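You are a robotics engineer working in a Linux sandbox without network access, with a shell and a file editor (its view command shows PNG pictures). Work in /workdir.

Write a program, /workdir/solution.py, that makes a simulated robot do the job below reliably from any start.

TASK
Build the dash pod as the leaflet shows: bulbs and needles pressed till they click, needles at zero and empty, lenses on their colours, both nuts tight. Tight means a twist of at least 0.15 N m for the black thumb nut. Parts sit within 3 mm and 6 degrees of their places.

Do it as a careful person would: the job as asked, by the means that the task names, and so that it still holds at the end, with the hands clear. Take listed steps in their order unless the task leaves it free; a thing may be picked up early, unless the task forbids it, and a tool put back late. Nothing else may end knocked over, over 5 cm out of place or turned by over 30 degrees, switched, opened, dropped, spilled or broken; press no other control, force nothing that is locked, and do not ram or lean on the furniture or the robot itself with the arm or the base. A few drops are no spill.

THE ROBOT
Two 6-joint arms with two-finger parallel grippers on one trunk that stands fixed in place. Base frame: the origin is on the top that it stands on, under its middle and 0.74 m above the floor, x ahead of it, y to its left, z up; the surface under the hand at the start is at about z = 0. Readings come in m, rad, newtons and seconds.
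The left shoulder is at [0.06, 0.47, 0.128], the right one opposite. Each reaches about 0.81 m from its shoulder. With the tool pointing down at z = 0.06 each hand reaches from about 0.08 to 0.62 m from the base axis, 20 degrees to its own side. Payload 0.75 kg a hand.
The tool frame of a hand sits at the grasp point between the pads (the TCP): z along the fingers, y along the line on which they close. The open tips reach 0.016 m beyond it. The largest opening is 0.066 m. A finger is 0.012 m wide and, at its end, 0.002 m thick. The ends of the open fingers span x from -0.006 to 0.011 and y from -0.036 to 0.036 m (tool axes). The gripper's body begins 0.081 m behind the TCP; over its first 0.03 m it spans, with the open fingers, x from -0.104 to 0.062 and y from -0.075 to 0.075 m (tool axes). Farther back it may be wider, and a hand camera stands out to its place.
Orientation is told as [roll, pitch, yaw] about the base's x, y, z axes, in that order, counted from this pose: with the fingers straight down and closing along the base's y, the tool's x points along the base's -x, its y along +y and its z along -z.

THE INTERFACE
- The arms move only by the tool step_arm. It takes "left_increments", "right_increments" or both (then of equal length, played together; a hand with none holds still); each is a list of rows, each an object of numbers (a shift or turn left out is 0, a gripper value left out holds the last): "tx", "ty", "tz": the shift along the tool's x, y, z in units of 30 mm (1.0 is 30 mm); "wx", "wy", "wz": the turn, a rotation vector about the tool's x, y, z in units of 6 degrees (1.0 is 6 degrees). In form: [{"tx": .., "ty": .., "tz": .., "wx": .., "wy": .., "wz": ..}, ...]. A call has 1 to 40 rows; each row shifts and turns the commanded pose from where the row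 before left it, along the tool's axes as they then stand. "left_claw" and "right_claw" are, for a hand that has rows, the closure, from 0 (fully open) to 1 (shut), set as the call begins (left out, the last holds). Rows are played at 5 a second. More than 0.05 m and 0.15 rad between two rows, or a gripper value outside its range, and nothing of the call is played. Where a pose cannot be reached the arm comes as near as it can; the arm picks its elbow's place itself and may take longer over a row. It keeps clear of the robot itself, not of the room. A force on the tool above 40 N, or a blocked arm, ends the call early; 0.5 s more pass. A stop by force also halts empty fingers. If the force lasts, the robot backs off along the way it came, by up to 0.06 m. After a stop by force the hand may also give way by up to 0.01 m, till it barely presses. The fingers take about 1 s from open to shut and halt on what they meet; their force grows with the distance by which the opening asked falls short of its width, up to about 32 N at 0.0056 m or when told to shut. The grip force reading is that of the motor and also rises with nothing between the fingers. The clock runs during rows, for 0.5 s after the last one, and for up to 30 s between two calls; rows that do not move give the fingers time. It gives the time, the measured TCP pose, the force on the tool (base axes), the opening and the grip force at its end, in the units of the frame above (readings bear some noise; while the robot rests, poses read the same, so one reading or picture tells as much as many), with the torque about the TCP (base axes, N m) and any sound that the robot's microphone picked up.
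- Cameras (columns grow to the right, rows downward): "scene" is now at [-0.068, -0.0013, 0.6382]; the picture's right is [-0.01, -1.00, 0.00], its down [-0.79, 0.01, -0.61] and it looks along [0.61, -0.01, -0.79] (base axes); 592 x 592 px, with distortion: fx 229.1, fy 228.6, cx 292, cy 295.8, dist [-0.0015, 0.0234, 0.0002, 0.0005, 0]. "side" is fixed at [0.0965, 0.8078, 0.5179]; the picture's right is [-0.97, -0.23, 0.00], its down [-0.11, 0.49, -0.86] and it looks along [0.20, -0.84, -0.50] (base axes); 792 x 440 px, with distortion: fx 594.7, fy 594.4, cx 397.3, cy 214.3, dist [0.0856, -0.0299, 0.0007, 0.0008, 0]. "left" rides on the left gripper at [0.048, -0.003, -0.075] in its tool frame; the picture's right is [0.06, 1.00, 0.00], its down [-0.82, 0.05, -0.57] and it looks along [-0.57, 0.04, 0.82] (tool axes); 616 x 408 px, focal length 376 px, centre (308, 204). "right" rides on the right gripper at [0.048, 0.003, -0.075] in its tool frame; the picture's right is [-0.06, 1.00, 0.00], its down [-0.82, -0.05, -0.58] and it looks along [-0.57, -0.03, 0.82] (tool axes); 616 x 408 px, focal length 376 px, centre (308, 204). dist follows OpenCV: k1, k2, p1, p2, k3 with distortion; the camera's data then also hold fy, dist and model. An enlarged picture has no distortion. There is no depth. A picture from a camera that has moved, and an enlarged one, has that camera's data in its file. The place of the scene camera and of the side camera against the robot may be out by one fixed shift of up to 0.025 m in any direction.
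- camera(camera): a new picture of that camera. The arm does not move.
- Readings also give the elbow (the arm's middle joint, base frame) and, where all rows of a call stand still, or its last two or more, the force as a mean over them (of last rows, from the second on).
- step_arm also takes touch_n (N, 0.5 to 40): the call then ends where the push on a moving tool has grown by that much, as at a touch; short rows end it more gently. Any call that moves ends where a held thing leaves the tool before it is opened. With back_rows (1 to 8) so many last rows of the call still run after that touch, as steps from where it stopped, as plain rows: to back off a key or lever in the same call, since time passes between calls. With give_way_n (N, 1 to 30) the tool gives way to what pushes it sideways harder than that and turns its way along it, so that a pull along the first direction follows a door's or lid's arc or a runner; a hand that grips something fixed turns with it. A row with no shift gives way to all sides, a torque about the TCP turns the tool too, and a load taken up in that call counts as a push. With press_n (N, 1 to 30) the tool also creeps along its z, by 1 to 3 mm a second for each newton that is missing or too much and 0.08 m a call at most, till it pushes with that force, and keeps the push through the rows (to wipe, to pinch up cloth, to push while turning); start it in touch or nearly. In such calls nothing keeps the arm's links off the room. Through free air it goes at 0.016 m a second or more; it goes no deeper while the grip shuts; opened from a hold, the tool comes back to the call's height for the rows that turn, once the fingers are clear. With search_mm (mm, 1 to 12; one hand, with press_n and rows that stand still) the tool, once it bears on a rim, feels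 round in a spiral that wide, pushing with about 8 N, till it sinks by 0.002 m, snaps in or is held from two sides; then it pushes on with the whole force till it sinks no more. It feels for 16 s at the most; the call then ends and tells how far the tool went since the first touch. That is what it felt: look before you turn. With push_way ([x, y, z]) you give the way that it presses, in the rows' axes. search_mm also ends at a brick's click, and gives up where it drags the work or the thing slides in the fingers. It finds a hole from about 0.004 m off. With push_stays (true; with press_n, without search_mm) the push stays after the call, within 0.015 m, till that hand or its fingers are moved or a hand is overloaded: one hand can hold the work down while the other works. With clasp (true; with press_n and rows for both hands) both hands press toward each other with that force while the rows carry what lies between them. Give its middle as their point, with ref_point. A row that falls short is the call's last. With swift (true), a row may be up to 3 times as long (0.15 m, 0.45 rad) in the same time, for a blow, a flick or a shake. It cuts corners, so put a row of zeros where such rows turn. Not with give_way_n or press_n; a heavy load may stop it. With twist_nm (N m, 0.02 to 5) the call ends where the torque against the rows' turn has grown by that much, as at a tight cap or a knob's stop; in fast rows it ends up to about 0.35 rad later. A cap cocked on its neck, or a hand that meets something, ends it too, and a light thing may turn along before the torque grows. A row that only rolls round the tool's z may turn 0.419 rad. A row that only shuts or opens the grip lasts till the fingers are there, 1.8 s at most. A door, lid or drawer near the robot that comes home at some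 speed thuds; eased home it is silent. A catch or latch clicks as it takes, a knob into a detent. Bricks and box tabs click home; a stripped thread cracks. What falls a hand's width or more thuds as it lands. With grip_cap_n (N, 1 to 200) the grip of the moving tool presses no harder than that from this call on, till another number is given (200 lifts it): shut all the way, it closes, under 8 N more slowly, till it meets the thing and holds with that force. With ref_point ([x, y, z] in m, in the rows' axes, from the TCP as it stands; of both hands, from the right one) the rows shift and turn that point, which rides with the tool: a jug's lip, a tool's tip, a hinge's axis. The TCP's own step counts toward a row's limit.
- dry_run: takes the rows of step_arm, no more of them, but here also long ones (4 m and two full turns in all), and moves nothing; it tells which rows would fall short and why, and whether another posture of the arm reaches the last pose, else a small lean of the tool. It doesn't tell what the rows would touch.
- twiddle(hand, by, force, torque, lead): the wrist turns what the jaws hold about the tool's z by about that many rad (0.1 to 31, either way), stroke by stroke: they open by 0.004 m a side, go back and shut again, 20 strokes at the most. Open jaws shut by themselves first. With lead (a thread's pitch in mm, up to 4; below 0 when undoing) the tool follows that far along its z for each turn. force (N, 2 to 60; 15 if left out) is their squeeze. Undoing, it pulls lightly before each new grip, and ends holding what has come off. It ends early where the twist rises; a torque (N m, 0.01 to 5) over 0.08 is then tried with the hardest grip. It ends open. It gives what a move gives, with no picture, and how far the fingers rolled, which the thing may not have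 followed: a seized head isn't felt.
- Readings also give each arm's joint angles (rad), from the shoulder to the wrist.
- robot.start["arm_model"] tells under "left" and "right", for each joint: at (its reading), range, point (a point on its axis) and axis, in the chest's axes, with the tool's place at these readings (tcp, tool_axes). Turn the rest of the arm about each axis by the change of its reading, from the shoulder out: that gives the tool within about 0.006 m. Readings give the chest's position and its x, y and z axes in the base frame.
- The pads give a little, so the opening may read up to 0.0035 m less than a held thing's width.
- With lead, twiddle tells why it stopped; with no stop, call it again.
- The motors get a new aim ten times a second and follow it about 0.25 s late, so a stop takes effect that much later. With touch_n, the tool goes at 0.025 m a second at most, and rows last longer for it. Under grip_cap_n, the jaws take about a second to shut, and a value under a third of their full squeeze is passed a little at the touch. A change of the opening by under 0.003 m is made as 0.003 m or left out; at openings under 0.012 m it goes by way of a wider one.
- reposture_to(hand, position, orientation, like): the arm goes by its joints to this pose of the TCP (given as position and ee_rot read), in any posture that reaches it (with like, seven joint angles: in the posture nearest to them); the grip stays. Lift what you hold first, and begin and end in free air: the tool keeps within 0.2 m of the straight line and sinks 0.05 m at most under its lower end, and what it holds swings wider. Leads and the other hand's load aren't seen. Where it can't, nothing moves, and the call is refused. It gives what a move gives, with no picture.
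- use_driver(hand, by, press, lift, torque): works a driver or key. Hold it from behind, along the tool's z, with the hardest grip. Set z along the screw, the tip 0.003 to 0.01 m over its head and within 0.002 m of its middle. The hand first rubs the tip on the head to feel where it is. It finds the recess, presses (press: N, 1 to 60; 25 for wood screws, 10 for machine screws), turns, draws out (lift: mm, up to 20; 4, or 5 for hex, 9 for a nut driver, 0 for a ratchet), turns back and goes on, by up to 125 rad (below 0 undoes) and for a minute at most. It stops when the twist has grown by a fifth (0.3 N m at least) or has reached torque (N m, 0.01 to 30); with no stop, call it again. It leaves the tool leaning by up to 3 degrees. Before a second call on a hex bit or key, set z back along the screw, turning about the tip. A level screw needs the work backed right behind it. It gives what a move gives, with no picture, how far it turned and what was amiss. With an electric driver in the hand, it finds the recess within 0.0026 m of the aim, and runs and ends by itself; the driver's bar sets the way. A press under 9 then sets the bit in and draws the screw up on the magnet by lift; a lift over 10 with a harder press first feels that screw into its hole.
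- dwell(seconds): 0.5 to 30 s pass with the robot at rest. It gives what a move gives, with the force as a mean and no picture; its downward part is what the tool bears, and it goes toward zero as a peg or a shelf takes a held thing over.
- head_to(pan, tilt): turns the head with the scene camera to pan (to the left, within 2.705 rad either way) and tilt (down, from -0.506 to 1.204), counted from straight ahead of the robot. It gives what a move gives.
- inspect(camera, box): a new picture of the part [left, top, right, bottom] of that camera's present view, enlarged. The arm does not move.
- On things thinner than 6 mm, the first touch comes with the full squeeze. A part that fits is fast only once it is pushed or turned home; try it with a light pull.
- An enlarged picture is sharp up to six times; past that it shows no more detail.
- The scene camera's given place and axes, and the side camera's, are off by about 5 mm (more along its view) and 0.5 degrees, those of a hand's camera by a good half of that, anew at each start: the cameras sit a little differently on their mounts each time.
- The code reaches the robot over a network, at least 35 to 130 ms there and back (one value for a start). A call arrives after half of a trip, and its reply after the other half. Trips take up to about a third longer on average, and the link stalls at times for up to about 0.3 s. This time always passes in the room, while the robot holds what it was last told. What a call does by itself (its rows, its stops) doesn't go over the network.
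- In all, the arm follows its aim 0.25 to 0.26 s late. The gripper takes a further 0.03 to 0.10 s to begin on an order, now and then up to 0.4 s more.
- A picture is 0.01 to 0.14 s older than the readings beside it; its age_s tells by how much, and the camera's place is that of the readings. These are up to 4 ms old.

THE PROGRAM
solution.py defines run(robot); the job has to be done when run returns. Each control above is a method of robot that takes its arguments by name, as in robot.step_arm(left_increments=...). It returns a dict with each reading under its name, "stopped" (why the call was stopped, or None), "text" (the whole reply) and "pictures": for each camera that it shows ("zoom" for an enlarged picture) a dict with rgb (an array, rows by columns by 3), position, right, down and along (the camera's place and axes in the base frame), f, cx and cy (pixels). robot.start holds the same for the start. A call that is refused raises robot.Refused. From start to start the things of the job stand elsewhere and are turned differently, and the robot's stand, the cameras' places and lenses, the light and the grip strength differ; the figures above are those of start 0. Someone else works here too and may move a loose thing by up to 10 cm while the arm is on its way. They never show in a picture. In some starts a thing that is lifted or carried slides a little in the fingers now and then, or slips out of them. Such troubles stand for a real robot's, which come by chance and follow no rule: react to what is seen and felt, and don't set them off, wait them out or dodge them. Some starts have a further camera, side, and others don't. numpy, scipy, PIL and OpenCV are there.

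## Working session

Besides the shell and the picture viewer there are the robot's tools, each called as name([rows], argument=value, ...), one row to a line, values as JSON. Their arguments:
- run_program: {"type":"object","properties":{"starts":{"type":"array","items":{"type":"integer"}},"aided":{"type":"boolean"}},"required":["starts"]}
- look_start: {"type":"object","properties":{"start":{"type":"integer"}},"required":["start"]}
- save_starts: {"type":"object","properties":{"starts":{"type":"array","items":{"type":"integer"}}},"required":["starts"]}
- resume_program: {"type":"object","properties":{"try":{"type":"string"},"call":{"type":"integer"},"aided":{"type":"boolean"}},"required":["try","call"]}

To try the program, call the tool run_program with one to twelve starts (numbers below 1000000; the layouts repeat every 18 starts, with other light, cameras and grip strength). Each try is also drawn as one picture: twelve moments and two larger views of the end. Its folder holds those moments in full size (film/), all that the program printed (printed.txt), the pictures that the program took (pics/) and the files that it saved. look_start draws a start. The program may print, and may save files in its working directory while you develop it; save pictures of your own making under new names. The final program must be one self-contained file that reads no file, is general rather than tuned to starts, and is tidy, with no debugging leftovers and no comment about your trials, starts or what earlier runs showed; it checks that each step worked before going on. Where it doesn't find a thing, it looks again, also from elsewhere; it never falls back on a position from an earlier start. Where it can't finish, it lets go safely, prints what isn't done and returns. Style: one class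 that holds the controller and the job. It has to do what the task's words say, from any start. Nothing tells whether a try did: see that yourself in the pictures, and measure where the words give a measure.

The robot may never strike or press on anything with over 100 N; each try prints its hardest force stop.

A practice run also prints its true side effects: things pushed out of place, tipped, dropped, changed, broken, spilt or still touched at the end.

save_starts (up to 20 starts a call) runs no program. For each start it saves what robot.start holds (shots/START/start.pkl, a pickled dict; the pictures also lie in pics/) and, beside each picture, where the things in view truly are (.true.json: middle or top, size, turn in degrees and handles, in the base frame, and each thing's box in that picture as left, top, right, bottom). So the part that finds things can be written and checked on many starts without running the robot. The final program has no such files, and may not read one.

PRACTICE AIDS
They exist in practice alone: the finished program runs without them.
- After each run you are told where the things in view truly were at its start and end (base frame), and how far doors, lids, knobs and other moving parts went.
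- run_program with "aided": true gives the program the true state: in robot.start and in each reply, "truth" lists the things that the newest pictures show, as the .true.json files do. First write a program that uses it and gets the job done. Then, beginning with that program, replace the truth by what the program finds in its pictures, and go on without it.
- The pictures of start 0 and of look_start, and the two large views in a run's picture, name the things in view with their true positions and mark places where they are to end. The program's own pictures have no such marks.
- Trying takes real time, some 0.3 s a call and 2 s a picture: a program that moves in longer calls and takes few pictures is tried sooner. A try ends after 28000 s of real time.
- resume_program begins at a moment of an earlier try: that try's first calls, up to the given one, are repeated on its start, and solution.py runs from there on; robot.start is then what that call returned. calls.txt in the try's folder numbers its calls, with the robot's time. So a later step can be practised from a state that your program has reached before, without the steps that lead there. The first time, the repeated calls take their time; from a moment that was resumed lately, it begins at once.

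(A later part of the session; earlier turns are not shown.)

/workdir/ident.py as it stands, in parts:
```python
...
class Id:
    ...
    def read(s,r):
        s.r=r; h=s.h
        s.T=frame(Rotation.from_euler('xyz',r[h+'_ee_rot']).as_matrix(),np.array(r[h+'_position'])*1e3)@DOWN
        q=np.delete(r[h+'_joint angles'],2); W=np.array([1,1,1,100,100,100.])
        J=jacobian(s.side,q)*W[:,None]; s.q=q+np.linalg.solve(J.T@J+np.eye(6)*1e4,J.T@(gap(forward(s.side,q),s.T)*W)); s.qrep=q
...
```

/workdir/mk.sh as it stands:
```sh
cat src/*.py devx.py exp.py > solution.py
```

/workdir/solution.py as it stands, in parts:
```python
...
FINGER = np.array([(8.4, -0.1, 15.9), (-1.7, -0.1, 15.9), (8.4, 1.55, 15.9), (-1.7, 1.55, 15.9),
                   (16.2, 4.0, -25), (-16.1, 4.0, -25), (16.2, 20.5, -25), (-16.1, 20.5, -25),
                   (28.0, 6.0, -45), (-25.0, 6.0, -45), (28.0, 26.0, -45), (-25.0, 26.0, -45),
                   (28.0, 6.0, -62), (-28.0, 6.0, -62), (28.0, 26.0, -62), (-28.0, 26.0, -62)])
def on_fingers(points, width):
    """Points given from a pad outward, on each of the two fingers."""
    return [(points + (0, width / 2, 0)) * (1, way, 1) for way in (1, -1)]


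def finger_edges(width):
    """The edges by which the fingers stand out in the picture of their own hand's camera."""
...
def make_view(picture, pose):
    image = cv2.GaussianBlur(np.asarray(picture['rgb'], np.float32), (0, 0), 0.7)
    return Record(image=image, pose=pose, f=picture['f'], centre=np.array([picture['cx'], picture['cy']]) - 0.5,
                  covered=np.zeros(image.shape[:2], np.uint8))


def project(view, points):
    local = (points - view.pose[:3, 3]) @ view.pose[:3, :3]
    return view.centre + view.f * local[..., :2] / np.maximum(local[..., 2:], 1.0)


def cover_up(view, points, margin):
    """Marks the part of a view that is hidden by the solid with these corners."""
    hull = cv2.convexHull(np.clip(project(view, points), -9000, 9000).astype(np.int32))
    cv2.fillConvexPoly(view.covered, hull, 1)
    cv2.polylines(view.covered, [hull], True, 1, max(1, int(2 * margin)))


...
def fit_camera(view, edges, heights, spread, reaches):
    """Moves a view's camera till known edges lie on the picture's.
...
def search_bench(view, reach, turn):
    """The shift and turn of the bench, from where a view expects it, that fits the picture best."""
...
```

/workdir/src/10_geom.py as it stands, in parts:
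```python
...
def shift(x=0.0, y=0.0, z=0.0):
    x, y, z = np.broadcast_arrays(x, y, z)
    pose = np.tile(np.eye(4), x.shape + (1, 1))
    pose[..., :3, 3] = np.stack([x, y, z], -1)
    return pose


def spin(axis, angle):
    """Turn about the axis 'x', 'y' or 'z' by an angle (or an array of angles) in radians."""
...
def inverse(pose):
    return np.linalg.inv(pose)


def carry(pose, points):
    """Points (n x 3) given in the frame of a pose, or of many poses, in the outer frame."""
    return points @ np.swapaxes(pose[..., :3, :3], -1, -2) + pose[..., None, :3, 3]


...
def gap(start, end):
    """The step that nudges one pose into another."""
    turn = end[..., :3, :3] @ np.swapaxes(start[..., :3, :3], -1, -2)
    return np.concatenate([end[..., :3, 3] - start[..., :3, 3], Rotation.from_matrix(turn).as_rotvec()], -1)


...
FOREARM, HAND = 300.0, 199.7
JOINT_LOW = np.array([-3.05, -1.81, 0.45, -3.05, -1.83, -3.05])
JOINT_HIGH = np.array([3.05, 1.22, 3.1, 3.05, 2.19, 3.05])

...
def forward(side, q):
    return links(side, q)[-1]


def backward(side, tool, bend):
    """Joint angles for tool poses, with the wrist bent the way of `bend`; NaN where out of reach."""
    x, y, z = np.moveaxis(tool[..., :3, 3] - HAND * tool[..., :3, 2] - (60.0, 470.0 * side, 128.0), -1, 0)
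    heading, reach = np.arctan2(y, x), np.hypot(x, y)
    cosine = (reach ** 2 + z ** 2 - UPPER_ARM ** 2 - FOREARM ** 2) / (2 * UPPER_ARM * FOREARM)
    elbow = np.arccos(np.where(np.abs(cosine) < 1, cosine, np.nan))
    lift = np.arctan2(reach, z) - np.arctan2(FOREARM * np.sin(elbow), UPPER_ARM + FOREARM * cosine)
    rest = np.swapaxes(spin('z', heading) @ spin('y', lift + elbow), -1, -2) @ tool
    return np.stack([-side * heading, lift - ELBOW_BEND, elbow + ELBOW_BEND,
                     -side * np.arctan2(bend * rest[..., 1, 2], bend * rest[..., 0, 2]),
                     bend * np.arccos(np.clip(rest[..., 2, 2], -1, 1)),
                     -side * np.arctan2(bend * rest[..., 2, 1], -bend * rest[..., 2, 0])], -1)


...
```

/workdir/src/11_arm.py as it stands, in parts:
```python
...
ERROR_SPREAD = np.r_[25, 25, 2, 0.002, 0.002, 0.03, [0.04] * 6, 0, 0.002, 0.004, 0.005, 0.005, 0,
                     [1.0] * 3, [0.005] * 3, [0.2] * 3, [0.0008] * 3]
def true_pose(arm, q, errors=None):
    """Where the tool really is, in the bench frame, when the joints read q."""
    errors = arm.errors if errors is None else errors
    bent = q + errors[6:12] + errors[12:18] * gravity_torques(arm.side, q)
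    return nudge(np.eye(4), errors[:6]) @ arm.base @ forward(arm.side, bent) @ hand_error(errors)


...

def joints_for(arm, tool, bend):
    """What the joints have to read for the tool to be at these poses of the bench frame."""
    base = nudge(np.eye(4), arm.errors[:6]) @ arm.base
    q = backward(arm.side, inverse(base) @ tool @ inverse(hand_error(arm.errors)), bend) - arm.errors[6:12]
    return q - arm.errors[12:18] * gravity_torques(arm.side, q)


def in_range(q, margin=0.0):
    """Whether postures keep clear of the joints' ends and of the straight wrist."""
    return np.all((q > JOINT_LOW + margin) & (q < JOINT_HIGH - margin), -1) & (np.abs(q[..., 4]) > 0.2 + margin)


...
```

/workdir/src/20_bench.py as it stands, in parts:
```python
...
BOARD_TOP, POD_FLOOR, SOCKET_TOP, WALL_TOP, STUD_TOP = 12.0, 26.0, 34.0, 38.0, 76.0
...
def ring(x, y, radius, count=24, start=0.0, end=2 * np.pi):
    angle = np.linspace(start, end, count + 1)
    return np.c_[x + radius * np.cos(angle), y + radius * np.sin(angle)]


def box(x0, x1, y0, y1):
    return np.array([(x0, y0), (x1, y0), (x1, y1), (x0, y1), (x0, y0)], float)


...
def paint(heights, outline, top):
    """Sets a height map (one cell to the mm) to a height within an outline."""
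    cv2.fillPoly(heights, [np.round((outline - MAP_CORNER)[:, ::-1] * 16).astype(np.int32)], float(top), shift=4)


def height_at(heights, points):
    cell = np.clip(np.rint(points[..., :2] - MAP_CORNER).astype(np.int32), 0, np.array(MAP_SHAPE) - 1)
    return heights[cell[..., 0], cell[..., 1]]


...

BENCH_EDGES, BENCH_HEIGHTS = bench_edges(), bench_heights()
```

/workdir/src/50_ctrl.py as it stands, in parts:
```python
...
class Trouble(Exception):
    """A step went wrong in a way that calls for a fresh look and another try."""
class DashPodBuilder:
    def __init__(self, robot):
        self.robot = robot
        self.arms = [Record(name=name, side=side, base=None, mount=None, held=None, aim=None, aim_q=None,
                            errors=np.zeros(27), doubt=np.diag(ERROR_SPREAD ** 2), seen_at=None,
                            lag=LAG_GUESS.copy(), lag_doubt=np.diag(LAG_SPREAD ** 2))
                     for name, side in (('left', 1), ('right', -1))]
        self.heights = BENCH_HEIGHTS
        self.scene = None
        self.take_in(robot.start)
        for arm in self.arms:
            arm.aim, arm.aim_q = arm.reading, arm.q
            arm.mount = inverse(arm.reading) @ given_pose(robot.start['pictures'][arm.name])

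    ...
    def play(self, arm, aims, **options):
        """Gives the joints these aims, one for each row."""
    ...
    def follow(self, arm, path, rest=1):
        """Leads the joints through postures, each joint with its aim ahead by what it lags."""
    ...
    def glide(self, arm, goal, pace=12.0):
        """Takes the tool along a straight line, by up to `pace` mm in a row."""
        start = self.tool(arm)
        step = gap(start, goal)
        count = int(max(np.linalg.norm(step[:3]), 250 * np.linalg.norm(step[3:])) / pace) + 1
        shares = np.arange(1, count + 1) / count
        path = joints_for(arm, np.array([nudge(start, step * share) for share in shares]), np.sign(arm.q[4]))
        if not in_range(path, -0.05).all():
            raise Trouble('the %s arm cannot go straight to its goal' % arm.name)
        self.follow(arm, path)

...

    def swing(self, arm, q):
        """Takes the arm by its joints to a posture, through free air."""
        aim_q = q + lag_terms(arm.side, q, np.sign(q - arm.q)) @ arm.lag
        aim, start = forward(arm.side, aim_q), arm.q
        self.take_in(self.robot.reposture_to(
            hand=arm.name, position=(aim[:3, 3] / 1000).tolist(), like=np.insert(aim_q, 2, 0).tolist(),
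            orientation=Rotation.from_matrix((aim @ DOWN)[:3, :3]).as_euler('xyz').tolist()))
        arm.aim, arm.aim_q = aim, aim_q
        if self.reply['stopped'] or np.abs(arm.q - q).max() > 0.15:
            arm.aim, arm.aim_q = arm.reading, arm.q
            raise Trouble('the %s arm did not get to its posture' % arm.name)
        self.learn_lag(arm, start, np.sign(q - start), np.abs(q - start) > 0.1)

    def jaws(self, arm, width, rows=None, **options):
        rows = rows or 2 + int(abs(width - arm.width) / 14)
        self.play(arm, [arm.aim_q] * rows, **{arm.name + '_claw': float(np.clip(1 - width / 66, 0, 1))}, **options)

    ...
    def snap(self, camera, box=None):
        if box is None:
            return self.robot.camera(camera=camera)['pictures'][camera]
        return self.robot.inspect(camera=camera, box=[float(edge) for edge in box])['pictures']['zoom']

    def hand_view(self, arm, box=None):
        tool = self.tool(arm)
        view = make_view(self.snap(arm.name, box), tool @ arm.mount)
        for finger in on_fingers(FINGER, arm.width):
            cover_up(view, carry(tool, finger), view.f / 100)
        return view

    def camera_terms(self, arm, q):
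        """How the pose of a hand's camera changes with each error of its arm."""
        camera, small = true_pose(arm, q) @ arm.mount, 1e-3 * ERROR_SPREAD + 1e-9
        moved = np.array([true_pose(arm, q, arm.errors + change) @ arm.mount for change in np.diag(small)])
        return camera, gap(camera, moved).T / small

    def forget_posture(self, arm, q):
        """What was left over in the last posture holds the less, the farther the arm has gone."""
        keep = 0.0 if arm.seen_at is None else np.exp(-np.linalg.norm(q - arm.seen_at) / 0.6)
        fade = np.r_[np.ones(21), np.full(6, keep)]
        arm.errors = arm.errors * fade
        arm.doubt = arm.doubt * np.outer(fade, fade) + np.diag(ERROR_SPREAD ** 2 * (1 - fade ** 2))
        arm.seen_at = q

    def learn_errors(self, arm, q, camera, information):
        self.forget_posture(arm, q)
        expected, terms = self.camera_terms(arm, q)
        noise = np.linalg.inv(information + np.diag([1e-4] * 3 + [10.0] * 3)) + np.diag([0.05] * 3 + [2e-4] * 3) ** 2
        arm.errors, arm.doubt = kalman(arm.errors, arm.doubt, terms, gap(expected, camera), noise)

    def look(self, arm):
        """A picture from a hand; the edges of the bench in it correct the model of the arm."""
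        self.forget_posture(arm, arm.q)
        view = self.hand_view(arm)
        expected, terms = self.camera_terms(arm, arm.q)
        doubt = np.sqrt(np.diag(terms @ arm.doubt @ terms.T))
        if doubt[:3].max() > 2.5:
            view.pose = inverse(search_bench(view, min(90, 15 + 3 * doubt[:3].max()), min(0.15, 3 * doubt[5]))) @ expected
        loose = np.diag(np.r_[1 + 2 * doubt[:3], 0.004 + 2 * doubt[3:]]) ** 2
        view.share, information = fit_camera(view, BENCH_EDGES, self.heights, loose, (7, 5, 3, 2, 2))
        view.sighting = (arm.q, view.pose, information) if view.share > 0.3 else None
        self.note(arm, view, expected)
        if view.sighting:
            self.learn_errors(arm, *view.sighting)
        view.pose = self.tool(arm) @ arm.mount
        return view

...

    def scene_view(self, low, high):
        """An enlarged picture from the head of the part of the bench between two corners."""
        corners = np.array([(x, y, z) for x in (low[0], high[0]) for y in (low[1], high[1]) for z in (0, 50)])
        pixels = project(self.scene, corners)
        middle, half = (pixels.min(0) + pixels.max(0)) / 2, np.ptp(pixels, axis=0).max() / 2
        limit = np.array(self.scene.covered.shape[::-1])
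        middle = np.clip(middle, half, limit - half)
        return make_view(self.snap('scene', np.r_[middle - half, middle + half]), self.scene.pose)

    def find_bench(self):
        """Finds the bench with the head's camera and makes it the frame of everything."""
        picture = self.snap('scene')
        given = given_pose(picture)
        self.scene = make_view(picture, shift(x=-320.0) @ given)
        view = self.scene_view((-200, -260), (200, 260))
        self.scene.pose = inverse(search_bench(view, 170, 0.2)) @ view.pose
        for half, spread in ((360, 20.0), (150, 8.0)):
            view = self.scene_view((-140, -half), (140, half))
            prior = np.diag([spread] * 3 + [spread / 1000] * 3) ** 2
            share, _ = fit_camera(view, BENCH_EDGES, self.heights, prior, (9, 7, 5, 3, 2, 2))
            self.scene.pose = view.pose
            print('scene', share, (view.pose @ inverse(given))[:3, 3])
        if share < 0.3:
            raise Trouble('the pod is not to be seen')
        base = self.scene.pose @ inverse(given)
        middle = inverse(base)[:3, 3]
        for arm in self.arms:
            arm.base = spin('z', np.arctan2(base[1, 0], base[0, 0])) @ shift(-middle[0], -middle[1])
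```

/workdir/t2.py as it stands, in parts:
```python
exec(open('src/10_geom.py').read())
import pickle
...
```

View /workdir/tmp/a.png

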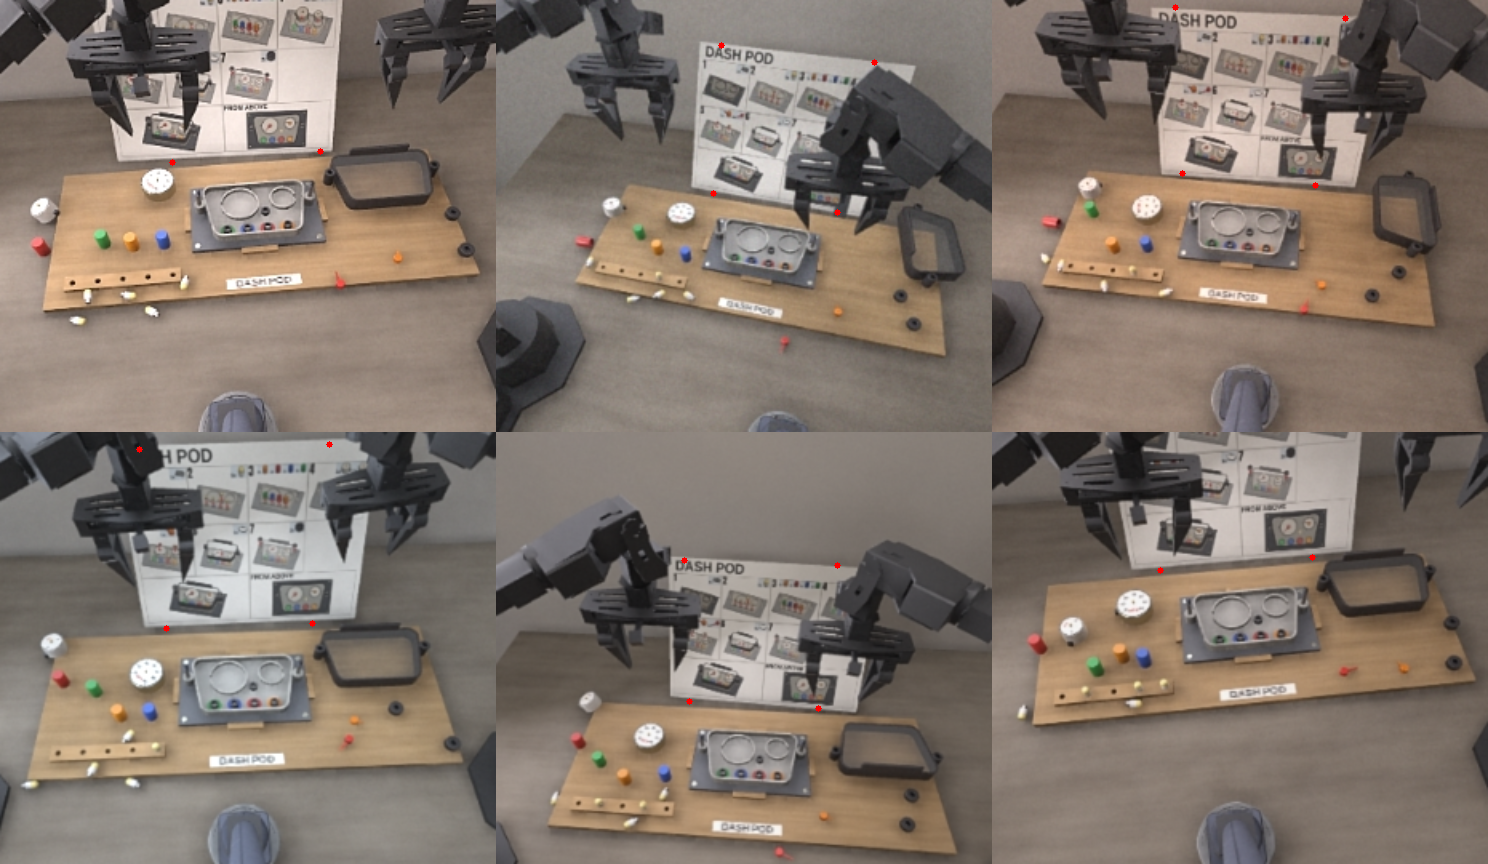

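```bash
cd /workdir && cat > src/35_room.py <<'E'
# ---------------------------------------------------------------- room for the hand

MARGINS = (1, 2, 3, 5, 8, 12)


def box_skin(low, high, spacing):
    """Points over the surface of a box."""
    axes = [np.linspace(a, b, int(np.ceil((b - a) / spacing)) + 1) for a, b in zip(low, high)]
    grid = np.stack(np.meshgrid(*axes), -1).reshape(-1, 3)
    return grid[np.any((grid == low) | (grid == high), 1)]


def finger_skin(levels, spacing):
    """Points round a finger at these distances along it."""
    corners, rings = FINGER.reshape(-1, 4, 3)[::-1], []
    for z in levels:
        x1, y0, x0, y1 = [np.interp(z, corners[:, 0, 2], corners[:, i, j]) for i, j in ((0, 0), (0, 1), (3, 0), (3, 1))]
        skin = box_skin((x0, y0, z), (x1, y1, z), spacing)
        rings.append(skin[np.any((skin[:, :2] == (x0, y0)) | (skin[:, :2] == (x1, y1)), 1)])
    return np.vstack(rings)


FINGER_END = finger_skin([15.9, 13, 10, 6, 2, -3, -8, -14, -20, -27], 5.0)
FINGER_ROOT = finger_skin([-36, -46, -62, -80], 18.0)
HAND_BODY = np.vstack([box_skin((-34, -75, -112), (34, 75, -81), 20), box_skin((34, -14, -95), (62, 14, -70), 28),
                       box_skin((-104, -26, -140), (-34, 26, -92), 20), box_skin((-34, -30, -235), (34, 30, -112), 34)])


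def widen(heights):
    """The height map with everything on it grown sideways by each of the margins."""
    kernels = [np.ones((3, 3), np.uint8), cv2.getStructuringElement(cv2.MORPH_CROSS, (3, 3))]
    grown = {}
    for margin in range(1, MARGINS[-1] + 1):
        heights = cv2.dilate(heights, kernels[margin % 2])
        if margin in MARGINS:
            grown[margin] = heights
    return grown


def headroom(heights, tools, points):
    """How high the lowest of these points of a tool stays over a height map."""
    points = carry(tools.astype(np.float32), points.astype(np.float32))
    return (points[..., 2] - height_at(heights, points)).min(-1)


def bulk(width):
    return np.vstack([HAND_BODY, *on_fingers(FINGER_ROOT, width)])


def room(grown, tools, width):
    """The margin (mm) that a hand keeps from all things at each of these poses; 0 where it has none."""
    margins = np.zeros(len(tools))
    fingers = np.vstack(on_fingers(FINGER_END, width))
    alive = np.flatnonzero(headroom(grown[1], tools, fingers) > 0.5)
    alive = alive[headroom(grown[8], tools[alive], bulk(width)) > 4]
    for margin in MARGINS[:-1]:
        alive = alive[headroom(grown[margin], tools[alive], fingers) > 0.5]
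        margins[alive] = margin
    return margins


def aloft(grown, tools, width, load=np.zeros((0, 3))):
    """How high a hand and its load stay over everything near them."""
    points = np.vstack([bulk(width), *on_fingers(FINGER_END[::3], width), load])
    return headroom(grown[12], tools, points)


E
python3 - <<'E'
s=open('src/50_ctrl.py').read()
a=s.index('    def swing(self'); b=s.index('    def jaws(')
s=s[:a]+'''    def route(self, arm, start, goal):
        """Postures from one to another on an arc that is high enough to clear everything."""
        load = carry(arm.held.grip, arm.held.kind.skin) if arm.held else np.zeros((0, 3))
        time = np.linspace(0, 1, 161)
        share = np.clip((time - 0.12) / 0.76, 0, 1)
        for lift in (0.0, 0.06, 0.12, 0.2, 0.32, 0.5):
            path = start + (goal - start) * (share ** 2 * (3 - 2 * share))[:, None]
            path[:, 1] -= lift * np.sqrt(np.abs(np.sin(np.pi * time)))
            tools = true_pose(arm, path)
            step = np.abs(gap(tools[:-1], tools[1:]))
            pace = np.maximum(np.linalg.norm(step[:, :3], axis=1) / 36, np.linalg.norm(step[:, 3:], axis=1) / 0.12)
            rows = np.r_[0, np.cumsum(np.maximum(pace, np.abs(np.diff(path, axis=0)).max(1) / 0.14))]
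            checks = np.unique(np.searchsorted(rows, np.r_[np.arange(0, rows[-1], 0.3), rows[-1]]))
            height = aloft(self.grown, tools[checks], arm.width, load)
            ends = np.minimum(height[0] + 8 * rows[checks], height[-1] + 8 * (rows[-1] - rows[checks]))
            if np.all(height >= np.minimum(ends - 2, 18)) and in_range(path, -0.05).all():
                count = int(rows[-1] * 1.1) + 2
                ease = np.cumsum(np.minimum(1, np.minimum(np.arange(1, count + 1), np.arange(count, 0, -1)) / 2.0))
                count = int(np.ceil(rows[-1])) + 2
                ease = np.cumsum(np.r_[0.5, np.ones(count - 2), 0.5]) / (count - 1) * rows[-1]
                return np.stack([np.interp(ease, rows, joint) for joint in path.T], -1)
        return None

    def travel(self, arm, goal):
        """Takes an arm through free air to a posture; the other arm gets out of its way first."""
        for other in self.arms:
            if other is not arm and not self.parked(other):
                self.park(other)
        self.swing(arm, goal)

    def swing(self, arm, goal):
        path = self.route(arm, arm.q, goal)
        if path is None:
            raise Trouble('the %s arm has no free way' % arm.name)
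        self.follow(arm, path, rest=2)

    @staticmethod
    def parked(arm):
        return np.abs(arm.q - PARK)[:3].max() < 0.15

    def park(self, arm):
        if not self.parked(arm):
            self.swing(arm, PARK)

'''+s[b:]
s=s.replace('''                count = int(rows[-1] * 1.1) + 2
                ease = np.cumsum(np.minimum(1, np.minimum(np.arange(1, count + 1), np.arange(count, 0, -1)) / 2.0))
''','')
s=s.replace("base=None, mount","base=shift(-330.0), mount").replace("np.zeros(27)","np.zeros(30)").replace("np.ones(21), np.full(6, keep)","np.ones(24), np.full(6, keep)")
s=s.replace("        self.heights = BENCH_HEIGHTS\n","        self.ground = self.heights = BENCH_HEIGHTS\n        self.grown = widen(self.heights)\n")
a=s.index('    def hand_view('); b=s.index('    def camera_terms')
s=s[:a]+'''    def hand_view(self, arm, picture, q):
        tool = true_pose(arm, q)
        view = make_view(picture, tool @ arm.mount)
        for finger in on_fingers(FINGER, arm.width):
            cover_up(view, carry(tool, finger), view.f / 100)
        return view

'''+s[b:]
a=s.index('    def look('); b=s.index('    def scene_view')
s=s[:a]+'''    def locate(self, arm, picture, q):
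        """Corrects the model of an arm by the edges of the bench in a picture from its hand."""
        self.forget_posture(arm, q)
        view = self.hand_view(arm, picture, q)
        expected, terms = self.camera_terms(arm, q)
        doubt = np.sqrt(np.diag(terms @ arm.doubt @ terms.T))
        prior, reaches = np.diag(np.r_[1 + 2 * doubt[:3], 0.004 + 2 * doubt[3:]]) ** 2, (7, 5, 3, 2, 2)
        if doubt[:3].max() > 1.5:
            found = search_bench(view, min(90, 20 + 4 * doubt[:3].max()), min(0.15, 3 * doubt[5]))
            view.pose, reaches = inverse(found) @ expected, (9, 7, 5, 4, 3, 2, 2)
            prior = prior + np.diag([15] * 3 + [0.05] * 3) ** 2
        view.share, information = fit_camera(view, BENCH_EDGES, self.heights, prior, reaches)
        view.sighting = (q, view.pose, information) if view.share > 0.4 else None
        self.note(arm, view, expected)
        if view.sighting:
            self.learn_errors(arm, *view.sighting)
        view.pose = true_pose(arm, q) @ arm.mount
        return view

    def note(self, *a): pass

    def look(self, arm):
        return self.locate(arm, self.snap(arm.name), arm.q)

    def lookouts(self, arm, target, distance, count=3000):
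        """Postures, and their tool poses, from which a hand's camera faces a point."""
        dice = np.random.default_rng(0).uniform(size=(3, count))
        cameras = (shift(*target) @ spin('z', 2 * np.pi * dice[0]) @ spin('x', np.pi - (2 * dice[1] - 0.75) * 0.85)
                   @ shift(z=-distance * (1 + 0.25 * dice[2])))
        tools = cameras @ inverse(arm.mount)
        q = joints_for(arm, tools)
        good = in_range(q, 0.15) & (np.abs(q[:, 3]) < 2.2) & (tools[:, 2, 2] < -0.6)
        return q[good], tools[good]

    def calibrate(self, arm):
        """Learns where a hand's camera sits, and the errors of its arm, from views of the pod."""
        self.jaws(arm, 66)
        q, tools = self.lookouts(arm, (0, 0, POD_FLOOR), 210)
        q = q[aloft(self.grown, tools, 66) > 55]
        chosen = [q[np.abs(q[:, 3:] - (0, 1.3, 1.0)).sum(1).argmin()]]
        for _ in range(6):
            apart = np.linalg.norm((q[:, None] - np.array(chosen)) * (3, 2, 2, 1.5, 1.5, 0.7), axis=2)
            chosen.append(q[apart.min(1).argmax()])
        shots = []
        for goal in sorted(chosen, key=lambda posture: posture[5]):
            self.travel(arm, goal)
            self.play(arm, [arm.aim_q] * 2)
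            shots.append((self.snap(arm.name), arm.q))
        view = make_view(dict(shots[0][0], rgb=np.mean([picture['rgb'] for picture, _ in shots], 0)), arm.mount)
        prior = np.diag([6, 6, 6, 0.004, 0.004, 0.004]) ** 2
        share, _ = fit_camera(view, finger_edges(arm.width), None, prior, (36, 24, 16, 10, 6, 3, 2, 2))
        arm.mount = view.pose
        sightings = [self.locate(arm, *shot).sighting for shot in shots]
        sightings = [sighting or self.locate(arm, *shot).sighting for sighting, shot in zip(sightings, shots)]
        sightings = [sighting for sighting in sightings if sighting]
        if share < 0.5 or len(sightings) < 4:
            raise Trouble('the %s hand could not be calibrated' % arm.name)
        arm.doubt = np.diag(ERROR_SPREAD ** 2)
        for sighting in sightings:
            self.learn_errors(arm, *sighting)

'''+s[b:]
s=s.replace("            print('scene', share, (view.pose @ inverse(given))[:3, 3])\n","")
s=s.rstrip()+'''
        self.ground = surroundings(self.arms[0].base)
        self.heights, self.grown = self.ground, widen(self.ground)

'''
s=s.replace(", np.sign(arm.q[4]))",")")
open('src/50_ctrl.py','w').write(s)
s=open('src/10_geom.py').read()
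s=s.replace('tool, bend):','tool):').replace('with the wrist bent the way of `bend`; ','').replace('poses, NaN','poses; NaN').replace('-bend * ','-').replace('bend * ','')
s=s.replace('0.45, -3.05, -1.83, -3.05','0.45, -3.0, 0.25, -3.0').replace('3.1, 3.05, 2.19, 3.05])','3.05, 3.0, 2.15, 3.0])\nPARK = np.array([-0.55, -0.7, 2.25, 0.0, 1.45, 0.0])')
open('src/10_geom.py','w').write(s)
s=open('src/11_arm.py').read()
s=s.replace('tool, bend):','tool):').replace(', bend) -',') -').replace(" & (np.abs(q[..., 4]) > 0.2 + margin)","")
open('src/11_arm.py','w').write(s)
s=open('src/20_bench.py').read()
s=s.replace("BENCH_EDGES, BENCH_HEIGHTS =",'''def surroundings(base):
    """The height map of the bench with the leaflet behind it and the robot's mast and feet."""
    heights = BENCH_HEIGHTS.copy()
    for x in range(152, 320, 4):
        paint(heights, box(x, 399, -330, 330), min(1.9 * (x - 148), 300))
    for x, y, radius, top in ((0, 0, 52, 25), (0, 0, 34, 700), (60, 470, 108, 22), (60, 470, 70, 200),
                              (60, -470, 108, 22), (60, -470, 70, 200)):
        paint(heights, ring(*carry(base, np.array([[x, y, 0.0]]))[0, :2], radius), top)
    return heights


BENCH_EDGES, BENCH_HEIGHTS =''')
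open('src/20_bench.py','w').write(s)
E
cat > devx.py <<'E'
import pickle,time
np.set_printoptions(precision=2,suppress=True,linewidth=200)
MR=np.array([1,1,1,1e3,1e3,1e3])
class Dev(DashPodBuilder):
    def __init__(s,robot):
        super().__init__(robot); s.log=[]; s.t0=time.time()
    def note(s,arm,view,expected):
        print(arm.name,'look share %.2f'%view.share,gap(expected,view.pose)*MR)
        if view.sighting: s.log.append(dict(kind='sight',arm=arm.name,s=view.sighting,mount=arm.mount,base=arm.base))
    def keep(s,pic,pose,tag,**k):
        s.log.append(dict(kind='view',tag=tag,pic={a:pic[a] for a in('rgb','f','cx','cy')},pose=pose,**k))
    def save(s): pickle.dump(s.log,open('log.pkl','wb'))
E
cat > exp.py <<'E'
ORG={0:(350,-10),7:(350,-10),13:(350,-60),4:(350,40),10:(350,-10),3:(350,90)}
def run(robot):
    d=Dev(robot); st=int(__import__('os').getcwd().split('start')[-1])
    for a in d.arms: d.park(a)
    d.find_bench(); tr=robot.camera(camera='scene')['truth']; tr=tr['things'] if isinstance(tr,dict) else tr
    H=d.ground.copy()
    for t in tr:
        t['c']=np.array(t['centre'])*1e3-np.r_[ORG[st%18],0]; paint(H,ring(*t['c'][:2],max(t['size'][:2])*500),t['foot_top_z'][1]*1e3)
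    d.grown=widen(H); d.heights=H
    try:
      for a in d.arms:
        d.calibrate(a); print('t',d.reply['time'],time.time()-d.t0); seen=set()
        for t in tr+[dict(name='stud',c=np.array([26,96*a.side,55]),size=[.04]*3,tilt=0),dict(name='sock',c=np.array([-27,51*a.side,34]),size=[.03]*3,tilt=0)]:
            if t['c'][1]*a.side<0 or (t['name'],t['tilt']) in seen or t['name'][:4] in('blue','gree','oran'): continue
            seen.add((t['name'],t['tilt'])); size=max(t['size'])*1e3; dist=max(135,size*1.1)
            q,T=d.lookouts(a,t['c'],dist); ok=aloft(d.grown,T,66)>12; q,T=q[ok],T[ok]
            if not len(q): print('no view',t['name']); continue
            al=(T@a.mount)[:,:3,2]; ch=[al[:,2].argmin(),al[:,2].argmax()]
            ch.append((al[:,2]*1.5-al[:,:2]@al[ch[1],:2]).argmax())
            for i in ch:
                try: d.travel(a,q[i])
                except Trouble as e: print(e); continue
                d.play(a,[a.aim_q]*2); pic=d.snap(a.name); v=d.locate(a,pic,a.q); u=project(v,t['c'])+.5; h=min(200,max(34,.8*size*v.f/dist))
                u=np.clip(u,[h*1.5,h],[616-h*1.5,408-h])
                d.keep(d.snap(a.name,np.r_[u-(h*1.5,h),u+(h*1.5,h)]),v.pose,t['name'],truth=t,full=pic['rgb'])
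        d.park(a)
    finally: d.save()
E
sh mk.sh; cat > t.py <<'E'
exec(open('solution.py').read())
print(forward(1,PARK))
E
python3 t.py
```

```text
[[ -0.84  -0.52   0.12 213.79]
 [ -0.52   0.85   0.07 564.29]
 [ -0.14   0.    -0.99 204.35]
 [  0.     0.     0.     1.  ]]
```

run_program(starts=[0,13,4], aided=true)

```text
start 0: the program ran to its end; ended at 449 s after 229 calls; force stops 0; side effects: none; picture: runs/016_start0/film.png
truly, at the start (base frame, m): green lamp lens middle [0.337, 0.254, 0.027], turned -94.0 degrees; blue lamp lens middle [0.315, 0.15, 0.027], turned -90.0 degrees; red lamp lens middle [0.383, 0.328, 0.027], turned 93.0 degrees; orange lamp lens middle [0.315, 0.202, 0.027], turned -90.0 degrees; speedometer middle [0.41, 0.183, 0.027], turned -90.0 degrees; fuel gauge middle [0.457, 0.352, 0.023], turned -56.0 degrees; dash pod cover middle [0.411, -0.248, 0.034], turned -90.0 degrees; dash bulb middle [0.275, 0.292, 0.018], turned 176.0 degrees; dash bulb middle [0.196, 0.265, 0.012], turned 180.0 degrees; dash bulb middle [0.25, 0.215, 0.025], turned -90.0 degrees; dash bulb middle [0.223, 0.147, 0.018], turned 2.0 degrees; dash bulb middle [0.216, 0.093, 0.018], turned 51.0 degrees; long needle middle [0.236, -0.131, 0.017], turned 52.0 degrees; short needle middle [0.255, -0.231, 0.017], turned -90.0 degrees; black thumb nut middle [0.25, -0.285, 0.019], turned -90.0 degrees; black thumb nut middle [0.301, -0.282, 0.019], turned 83.0 degrees
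truly, at the end (base frame, m): green lamp lens middle [0.337, 0.254, 0.027], turned -94.0 degrees; blue lamp lens middle [0.315, 0.15, 0.027], turned -90.0 degrees; red lamp lens middle [0.383, 0.328, 0.027], turned 93.0 degrees; orange lamp lens middle [0.315, 0.202, 0.027], turned -90.0 degrees; speedometer middle [0.41, 0.183, 0.027], turned -90.0 degrees; fuel gauge middle [0.457, 0.352, 0.023], turned -56.0 degrees; dash pod cover middle [0.411, -0.248, 0.034], turned -90.0 degrees; dash bulb middle [0.275, 0.292, 0.018], turned 176.0 degrees; dash bulb middle [0.196, 0.265, 0.012], turned 180.0 degrees; dash bulb middle [0.25, 0.215, 0.025], turned -90.0 degrees; dash bulb middle [0.223, 0.147, 0.018], turned 2.0 degrees; dash bulb middle [0.216, 0.093, 0.018], turned 51.0 degrees; long needle middle [0.236, -0.131, 0.017], turned 52.0 degrees; short needle middle [0.255, -0.231, 0.017], turned -90.0 degrees; black thumb nut middle [0.25, -0.285, 0.019], turned -90.0 degrees; black thumb nut middle [0.301, -0.282, 0.019], turned 83.0 degrees

left look share 0.00 [0. 0. 0. 0. 0. 0.]
left look share 0.61 [-0.38  0.75 -0.15 -0.5  -0.78  0.1 ]
left look share 0.00 [0. 0. 0. 0. 0. 0.]
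left look share 1.00 [-0.07  0.48 -0.64 -0.23  0.26  1.07]
left look share 0.67 [0.01 0.4  0.   1.05 0.9  0.35]
left look share 0.81 [-0.47 -0.2  -0.    0.55  0.81  0.15]
left look share 0.92 [ 0.15 -0.04 -0.7   1.09 -0.89  3.47]
left look share 0.69 [-0.09  0.23 -0.    0.46  0.66  0.19]
left look share 0.94 [ 0.08 -0.04 -0.28 -0.4   3.48  0.48]
left look share 0.99 [-0.2   0.09  0.03 -0.58 -2.5  -0.49]
left look share 0.74 [ 0.3   0.    0.12  0.43  1.62 -0.64]
left look share 0.92 [-0.03  0.18 -0.29  1.11 -1.31  0.95]
left look share 0.90 [ 0.12 -0.08 -0.04  0.85  1.15 -0.55]
left look share 0.80 [-0.02  0.13 -0.17 -0.78 -0.24  0.77]
left look share 0.96 [ 0.05  0.13 -0.02  0.53  0.59  0.26]
left look share 0.84 [-0.16  0.12 -0.03 -0.94 -0.41 -0.91]
left look share 0.77 [ 0.   -0.18  0.07  0.64 -1.51 -0.16]
left look share 0.83 [ 0.11  0.13  0.02 -0.62  0.65  0.81]
right look share 0.83 [  8.55  20.13   1.36 -21.32  -8.1   19.64]
right look share 0.82 [-0.51  1.41  0.33 -1.7  -4.59 -5.86]
right look share 0.79 [ 0.52  0.46  0.86 -1.83  0.65 -0.89]
right look share 0.75 [-0.11  0.42 -0.3  -3.99  2.71  2.29]
right look share 0.83 [ 1.08  0.19  0.73  2.44  5.32 -0.01]
right look share 0.83 [-0.19 -0.23 -0.35  0.4  -1.48 -0.31]
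right look share 0.81 [-0.02  0.06 -0.14 -1.25  0.9  -0.96]
t 298.7 150.82195901870728
right look share 0.84 [-0.17  0.07  0.11  0.18 -0.85 -0.84]
right look share 0.85 [-0.09  0.15 -0.27 -1.23  0.09  1.23]
right look share 0.49 [-0.31  0.61  1.1  -2.91 -1.53 -0.8 ]
right look share 0.89 [ 0.05 -0.21 -0.32  0.08  0.18  2.01]
right look share 0.53 [ 0.39 -0.33 -0.11  1.81  1.25  0.17]
right look share 0.62 [ 0.38  0.02  0.05 -0.48 -0.73 -0.54]
right look share 0.00 [0. 0. 0. 0. 0. 0.]
right look share 0.56 [ 1.04  0.32  0.58 -0.64  1.78  0.52]
right look share 0.86 [ 0.25 -0.01 -0.13 -0.2  -0.18  0.07]
right look share 0.00 [0. 0. 0. 0. 0. 0.]
right look share 0.52 [ 0.1   0.13  0.07  0.01  0.44 -0.91]
right look share 0.00 [0. 0. 0. 0. 0. 0.]
right look share 0.81 [ 0.23 -0.05  0.04  0.3   0.5   0.17]
right look share 0.83 [-0.29  0.3  -0.15 -0.87 -0.09  0.32]
right look share 0.73 [ 0.08 -0.13 -0.35  0.78  0.41  0.43]
right look share 0.81 [-0.1   0.12 -0.16 -0.37 -0.63 -0.28]
right look share 0.67 [-0.31 -0.29 -0.22  0.76 -1.33 -0.73]
right look share 0.75 [ 0.03 -0.1  -0.37 -0.06  1.61  0.22]

start 13: the program ran to its end; ended at 467 s after 240 calls; force stops 0; side effects: none; picture: runs/016_start13/film.png
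truly, at the start (base frame, m): green lamp lens middle [0.302, 0.217, 0.027], turned -67.0 degrees; blue lamp lens middle [0.315, 0.1, 0.027], turned -90.0 degrees; red lamp lens middle [0.315, 0.256, 0.027], turned -90.0 degrees; orange lamp lens middle [0.315, 0.152, 0.027], turned -90.0 degrees; speedometer middle [0.433, 0.114, 0.027], turned -81.0 degrees; fuel gauge middle [0.385, 0.263, 0.027], turned 145.0 degrees; dash pod cover middle [0.493, -0.369, 0.031], turned 9.0 degrees; dash bulb middle [0.278, 0.261, 0.018], turned 9.0 degrees; dash bulb middle [0.25, 0.205, 0.025], turned -90.0 degrees; dash bulb middle [0.25, 0.165, 0.025], turned -90.0 degrees; dash bulb middle [0.2, 0.107, 0.009], turned 152.0 degrees; dash bulb middle [0.193, 0.086, 0.006], turned 150.0 degrees; long needle middle [0.193, -0.189, 0.005], turned -7.0 degrees; short needle middle [0.285, -0.252, 0.017], turned 111.0 degrees; black thumb nut middle [0.192, -0.326, 0.012], turned 96.0 degrees; black thumb nut middle [0.323, -0.446, 0.007], turned 3.0 degrees
truly, at the end (base frame, m): green lamp lens middle [0.302, 0.217, 0.027], turned -67.0 degrees; blue lamp lens middle [0.315, 0.1, 0.027], turned -90.0 degrees; red lamp lens middle [0.315, 0.256, 0.027], turned -90.0 degrees; orange lamp lens middle [0.315, 0.152, 0.027], turned -90.0 degrees; speedometer middle [0.433, 0.114, 0.027], turned -81.0 degrees; fuel gauge middle [0.385, 0.263, 0.027], turned 145.0 degrees; dash pod cover middle [0.493, -0.369, 0.031], turned 9.0 degrees; dash bulb middle [0.278, 0.261, 0.018], turned 9.0 degrees; dash bulb middle [0.25, 0.205, 0.025], turned -90.0 degrees; dash bulb middle [0.25, 0.165, 0.025], turned -90.0 degrees; dash bulb middle [0.2, 0.107, 0.009], turned 152.0 degrees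; dash bulb middle [0.193, 0.086, 0.006], turned 150.0 degrees; long needle middle [0.193, -0.189, 0.005], turned -7.0 degrees; short needle middle [0.285, -0.252, 0.017], turned 111.0 degrees; black thumb nut middle [0.192, -0.326, 0.012], turned 96.0 degrees; black thumb nut middle [0.323, -0.446, 0.007], turned 3.0 degrees
0. 0. 0. 0. 0.]
left look share 1.00 [ 0.12  0.26 -0.72 -0.5   1.55  0.28]
left look share 0.63 [ 0.11 -0.86 -0.43  0.69  1.7  -0.47]
left look share 0.70 [-0.34 -0.3  -0.4   1.62  0.01  0.95]
left look share 1.00 [-0.27  0.69 -0.28 -0.45 -1.31 -0.56]
left look share 0.65 [ 0.48  0.53 -0.49 -1.06 -1.23  4.53]
left look share 0.86 [ 0.79  0.07 -0.15  0.04  1.59 -0.06]
left look share 0.95 [ 0.41  0.19 -1.3   0.03 -1.37 -0.32]
left look share 0.72 [-0.61 -0.46 -0.15  2.24 -0.55  1.75]
left look share 0.97 [ 0.37  0.56 -0.06  0.82  1.65 -0.23]
left look share 0.90 [ 0.21  0.17 -0.09  0.34  0.86 -0.69]
left look share 0.74 [-0.02  0.28 -0.09 -0.82  0.18  1.28]
left look share 0.94 [-0.29 -0.01 -0.11  0.76  0.    0.6 ]
left look share 0.83 [-0.07  0.08  0.38 -1.17 -0.73 -0.28]
left look share 0.71 [-0.43  0.12 -0.19 -0.02 -1.93 -0.36]
left look share 0.77 [ 0.15  0.36  0.14  0.25 -0.76  0.11]
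right look share 0.86 [ 4.68 21.59  4.6  33.46  4.52 -6.81]
right look share 0.82 [  1.5    1.04  -0.1  -10.47   1.37  -7.75]
right look share 0.83 [-0.41  0.04 -0.59 -1.94  1.53  1.86]
right look share 0.87 [ 0.42  0.06  1.05  4.46  2.62 -1.43]
right look share 0.89 [ 0.73 -0.17  0.4   3.85  2.49 -0.09]
right look share 0.89 [-0.22  0.02 -0.04  0.66  0.22  0.09]
right look share 0.88 [ 0.16  0.25 -0.01 -0.64  1.04  0.13]
t 287.6 148.64078283309937
right look share 0.00 [0. 0. 0. 0. 0. 0.]
right look share 0.00 [0. 0. 0. 0. 0. 0.]
right look share 0.59 [-0.29  0.31  1.26 -2.98 -2.12  1.15]
right look share 0.83 [ 0.71 -0.13 -2.26 -1.72  0.51  1.34]
right look share 0.90 [0.81 0.07 0.79 2.5  0.25 0.13]
right look share 0.90 [ 0.15  0.25 -0.07  0.28 -1.15 -0.32]
right look share 0.00 [0. 0. 0. 0. 0. 0.]
right look share 0.74 [-0.71 -0.27  0.29 -0.26 -2.72 -1.08]
right look share 0.87 [-0.16 -0.12 -0.03 -0.06  1.03 -0.67]
right look share 0.00 [0. 0. 0. 0. 0. 0.]
right look share 0.96 [ 0.4   0.17  0.3  -0.53 -0.54  1.27]
right look share 0.90 [ 0.05  0.02 -0.02  0.06 -0.09  0.03]
right look share 0.00 [0. 0. 0. 0. 0. 0.]
right look share 0.58 [-0.35  0.04  0.23 -1.22 -0.76 -1.11]
right look share 0.00 [0. 0. 0. 0. 0. 0.]
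right look share 0.87 [ 0.12  0.02 -0.09  0.05  0.93 -0.54]
right look share 0.91 [-0.29  0.29  0.05 -0.42  0.16 -0.56]
right look share 0.74 [-0.25 -0.04 -0.23  0.13  0.36 -0.7 ]
right look share 0.84 [-0.34  0.07  0.   -1.38 -1.11  0.07]
right look share 0.76 [-0.12  0.07  0.14  0.27  0.87 -0.22]
right look share 0.82 [ 0.18 -0.02 -0.39  0.85  0.84 -0.67]

start 4: the program ran to its end; ended at 400 s after 206 calls; force stops 0; side effects: none; picture: runs/016_start4/film.png
truly, at the start (base frame, m): green lamp lens middle [0.33, 0.313, 0.027], turned 5.0 degrees; blue lamp lens middle [0.315, 0.2, 0.027], turned -90.0 degrees; red lamp lens middle [0.368, 0.413, 0.01], turned 1.0 degrees; orange lamp lens middle [0.315, 0.252, 0.027], turned -90.0 degrees; speedometer middle [0.41, 0.233, 0.027], turned -90.0 degrees; fuel gauge middle [0.448, 0.31, 0.027], turned 88.0 degrees; dash pod cover middle [0.411, -0.198, 0.034], turned -90.0 degrees; dash bulb middle [0.249, 0.383, 0.018], turned 1.0 degrees; dash bulb middle [0.219, 0.318, 0.018], turned 15.0 degrees; dash bulb middle [0.278, 0.248, 0.018], turned -123.0 degrees; dash bulb middle [0.214, 0.267, 0.018], turned 51.0 degrees; dash bulb middle [0.213, 0.181, 0.018], turned -2.0 degrees; long needle middle [0.249, -0.124, 0.017], turned -90.0 degrees; short needle middle [0.286, -0.166, 0.017], turned -90.0 degrees; black thumb nut middle [0.259, -0.282, 0.019], turned 44.0 degrees; black thumb nut middle [0.305, -0.299, 0.019], turned -37.0 degrees
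truly, at the end (base frame, m): green lamp lens middle [0.33, 0.313, 0.027], turned 5.0 degrees; blue lamp lens middle [0.315, 0.2, 0.027], turned -90.0 degrees; red lamp lens middle [0.368, 0.413, 0.01], turned 1.0 degrees; orange lamp lens middle [0.315, 0.252, 0.027], turned -90.0 degrees; speedometer middle [0.41, 0.233, 0.027], turned -90.0 degrees; fuel gauge middle [0.448, 0.31, 0.027], turned 88.0 degrees; dash pod cover middle [0.411, -0.198, 0.034], turned -90.0 degrees; dash bulb middle [0.249, 0.383, 0.018], turned 1.0 degrees; dash bulb middle [0.219, 0.318, 0.018], turned 15.0 degrees; dash bulb middle [0.278, 0.248, 0.018], turned -123.0 degrees; dash bulb middle [0.214, 0.267, 0.018], turned 51.0 degrees; dash bulb middle [0.213, 0.181, 0.018], turned -2.0 degrees; long needle middle [0.249, -0.124, 0.017], turned -90.0 degrees; short needle middle [0.286, -0.166, 0.017], turned -90.0 degrees; black thumb nut middle [0.259, -0.282, 0.019], turned 44.0 degrees; black thumb nut middle [0.305, -0.299, 0.019], turned -37.0 degrees
.00 [0. 0. 0. 0. 0. 0.]
left look share 0.44 [-0.94 -1.74 -0.2   2.06 -1.04 -1.55]
left look share 0.00 [0. 0. 0. 0. 0. 0.]
left look share 1.00 [-0.32 -0.66  0.17 -0.87  1.3  -1.75]
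left look share 0.77 [ 0.34 -1.11 -0.56  4.1   0.76 -0.33]
left look share 0.49 [-0.01 -0.03  0.07  0.43  2.28  1.74]
left look share 0.00 [0. 0. 0. 0. 0. 0.]
left look share 0.00 [0. 0. 0. 0. 0. 0.]
left look share 0.82 [-0.37 -0.2  -0.22 -1.   -0.6  -2.05]
left look share 0.99 [-0.59 -0.87 -2.11 -3.36  1.73 -0.44]
left look share 0.74 [-0.37  0.76 -0.48 -1.28  0.14 -0.45]
left look share 0.82 [-0.29  0.44 -0.66  2.07  0.68 -0.88]
left look share 0.88 [ 0.26  0.13  0.05 -1.84  1.33 -1.52]
left look share 0.70 [ 0.12 -0.   -0.22 -1.09  0.23  0.85]
left look share 0.85 [ 0.04  0.   -0.09  1.05  1.28  2.12]
left look share 0.81 [-0.02  0.31 -0.19 -0.61 -0.08 -1.87]
left look share 0.66 [-0.44  0.24 -0.4   0.96 -0.32 -0.71]
left look share 0.76 [-0.47  0.94 -0.15  1.18  0.96  3.98]
right look share 0.89 [  9.51 -13.7   -0.57 -19.59  -7.8  -12.74]
right look share 0.88 [1.94 0.35 0.43 2.71 5.46 9.22]
right look share 0.82 [ 0.05  0.02  0.14 -1.9  -0.14 -1.74]
right look share 0.84 [ 0.25  0.14  0.11 -1.98  1.84  2.16]
right look share 0.85 [ 0.08 -0.01  0.4  -0.27  2.4   0.52]
right look share 0.86 [-0.34  0.09 -0.42 -0.79 -0.19  0.95]
right look share 0.88 [-0.11  0.36  0.3  -1.03 -0.28  0.2 ]
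t 258.9 128.17117476463318
right look share 0.86 [-0.06  0.04 -0.05 -0.1  -1.6   0.47]
right look share 0.91 [ 0.04  0.22 -0.06 -1.05 -0.13 -0.5 ]
right look share 0.60 [-0.31  0.91  0.11 -0.55 -2.48 -0.27]
right look share 1.00 [ 0.1  -0.07 -0.05  0.15  0.32 -0.56]
right look share 0.60 [ 0.54 -0.14  0.09  0.65  0.09  0.92]
right look share 0.69 [ 0.38 -0.28  0.31  0.05  0.61 -0.41]
right look share 0.86 [-0.04 -0.06 -0.51 -0.47 -0.24  0.85]
right look share 0.64 [ 0.26  0.67 -0.59 -0.65 -4.22  1.47]
right look share 0.78 [ 0.05  0.33 -0.09 -1.03  0.8  -0.03]
right look share 0.96 [ 0.04  0.16 -0.04  0.7  -0.25  0.05]
right look share 0.94 [ 0.51  0.72  0.3   0.97  0.83 -0.97]
right look share 0.76 [ 0.06  0.15  0.01  0.83 -0.02 -0.04]
right look share 0.86 [ 0.1  -0.11  0.17  0.16  0.88 -0.23]
right look share 0.89 [-0.14 -0.04  0.15  0.39 -0.08 -0.54]
right look share 0.77 [ 0.07  0.01 -0.07  0.87  0.03  0.16]
right look share 0.84 [-0.11  0.23  0.03 -1.53 -0.94 -0.88]
right look share 0.71 [-0.39 -0.19 -0.04  0.55 -0.62 -0.16]
right look share 0.81 [ 0.09 -0.26 -0.21  1.1   0.67  0.2 ]
```

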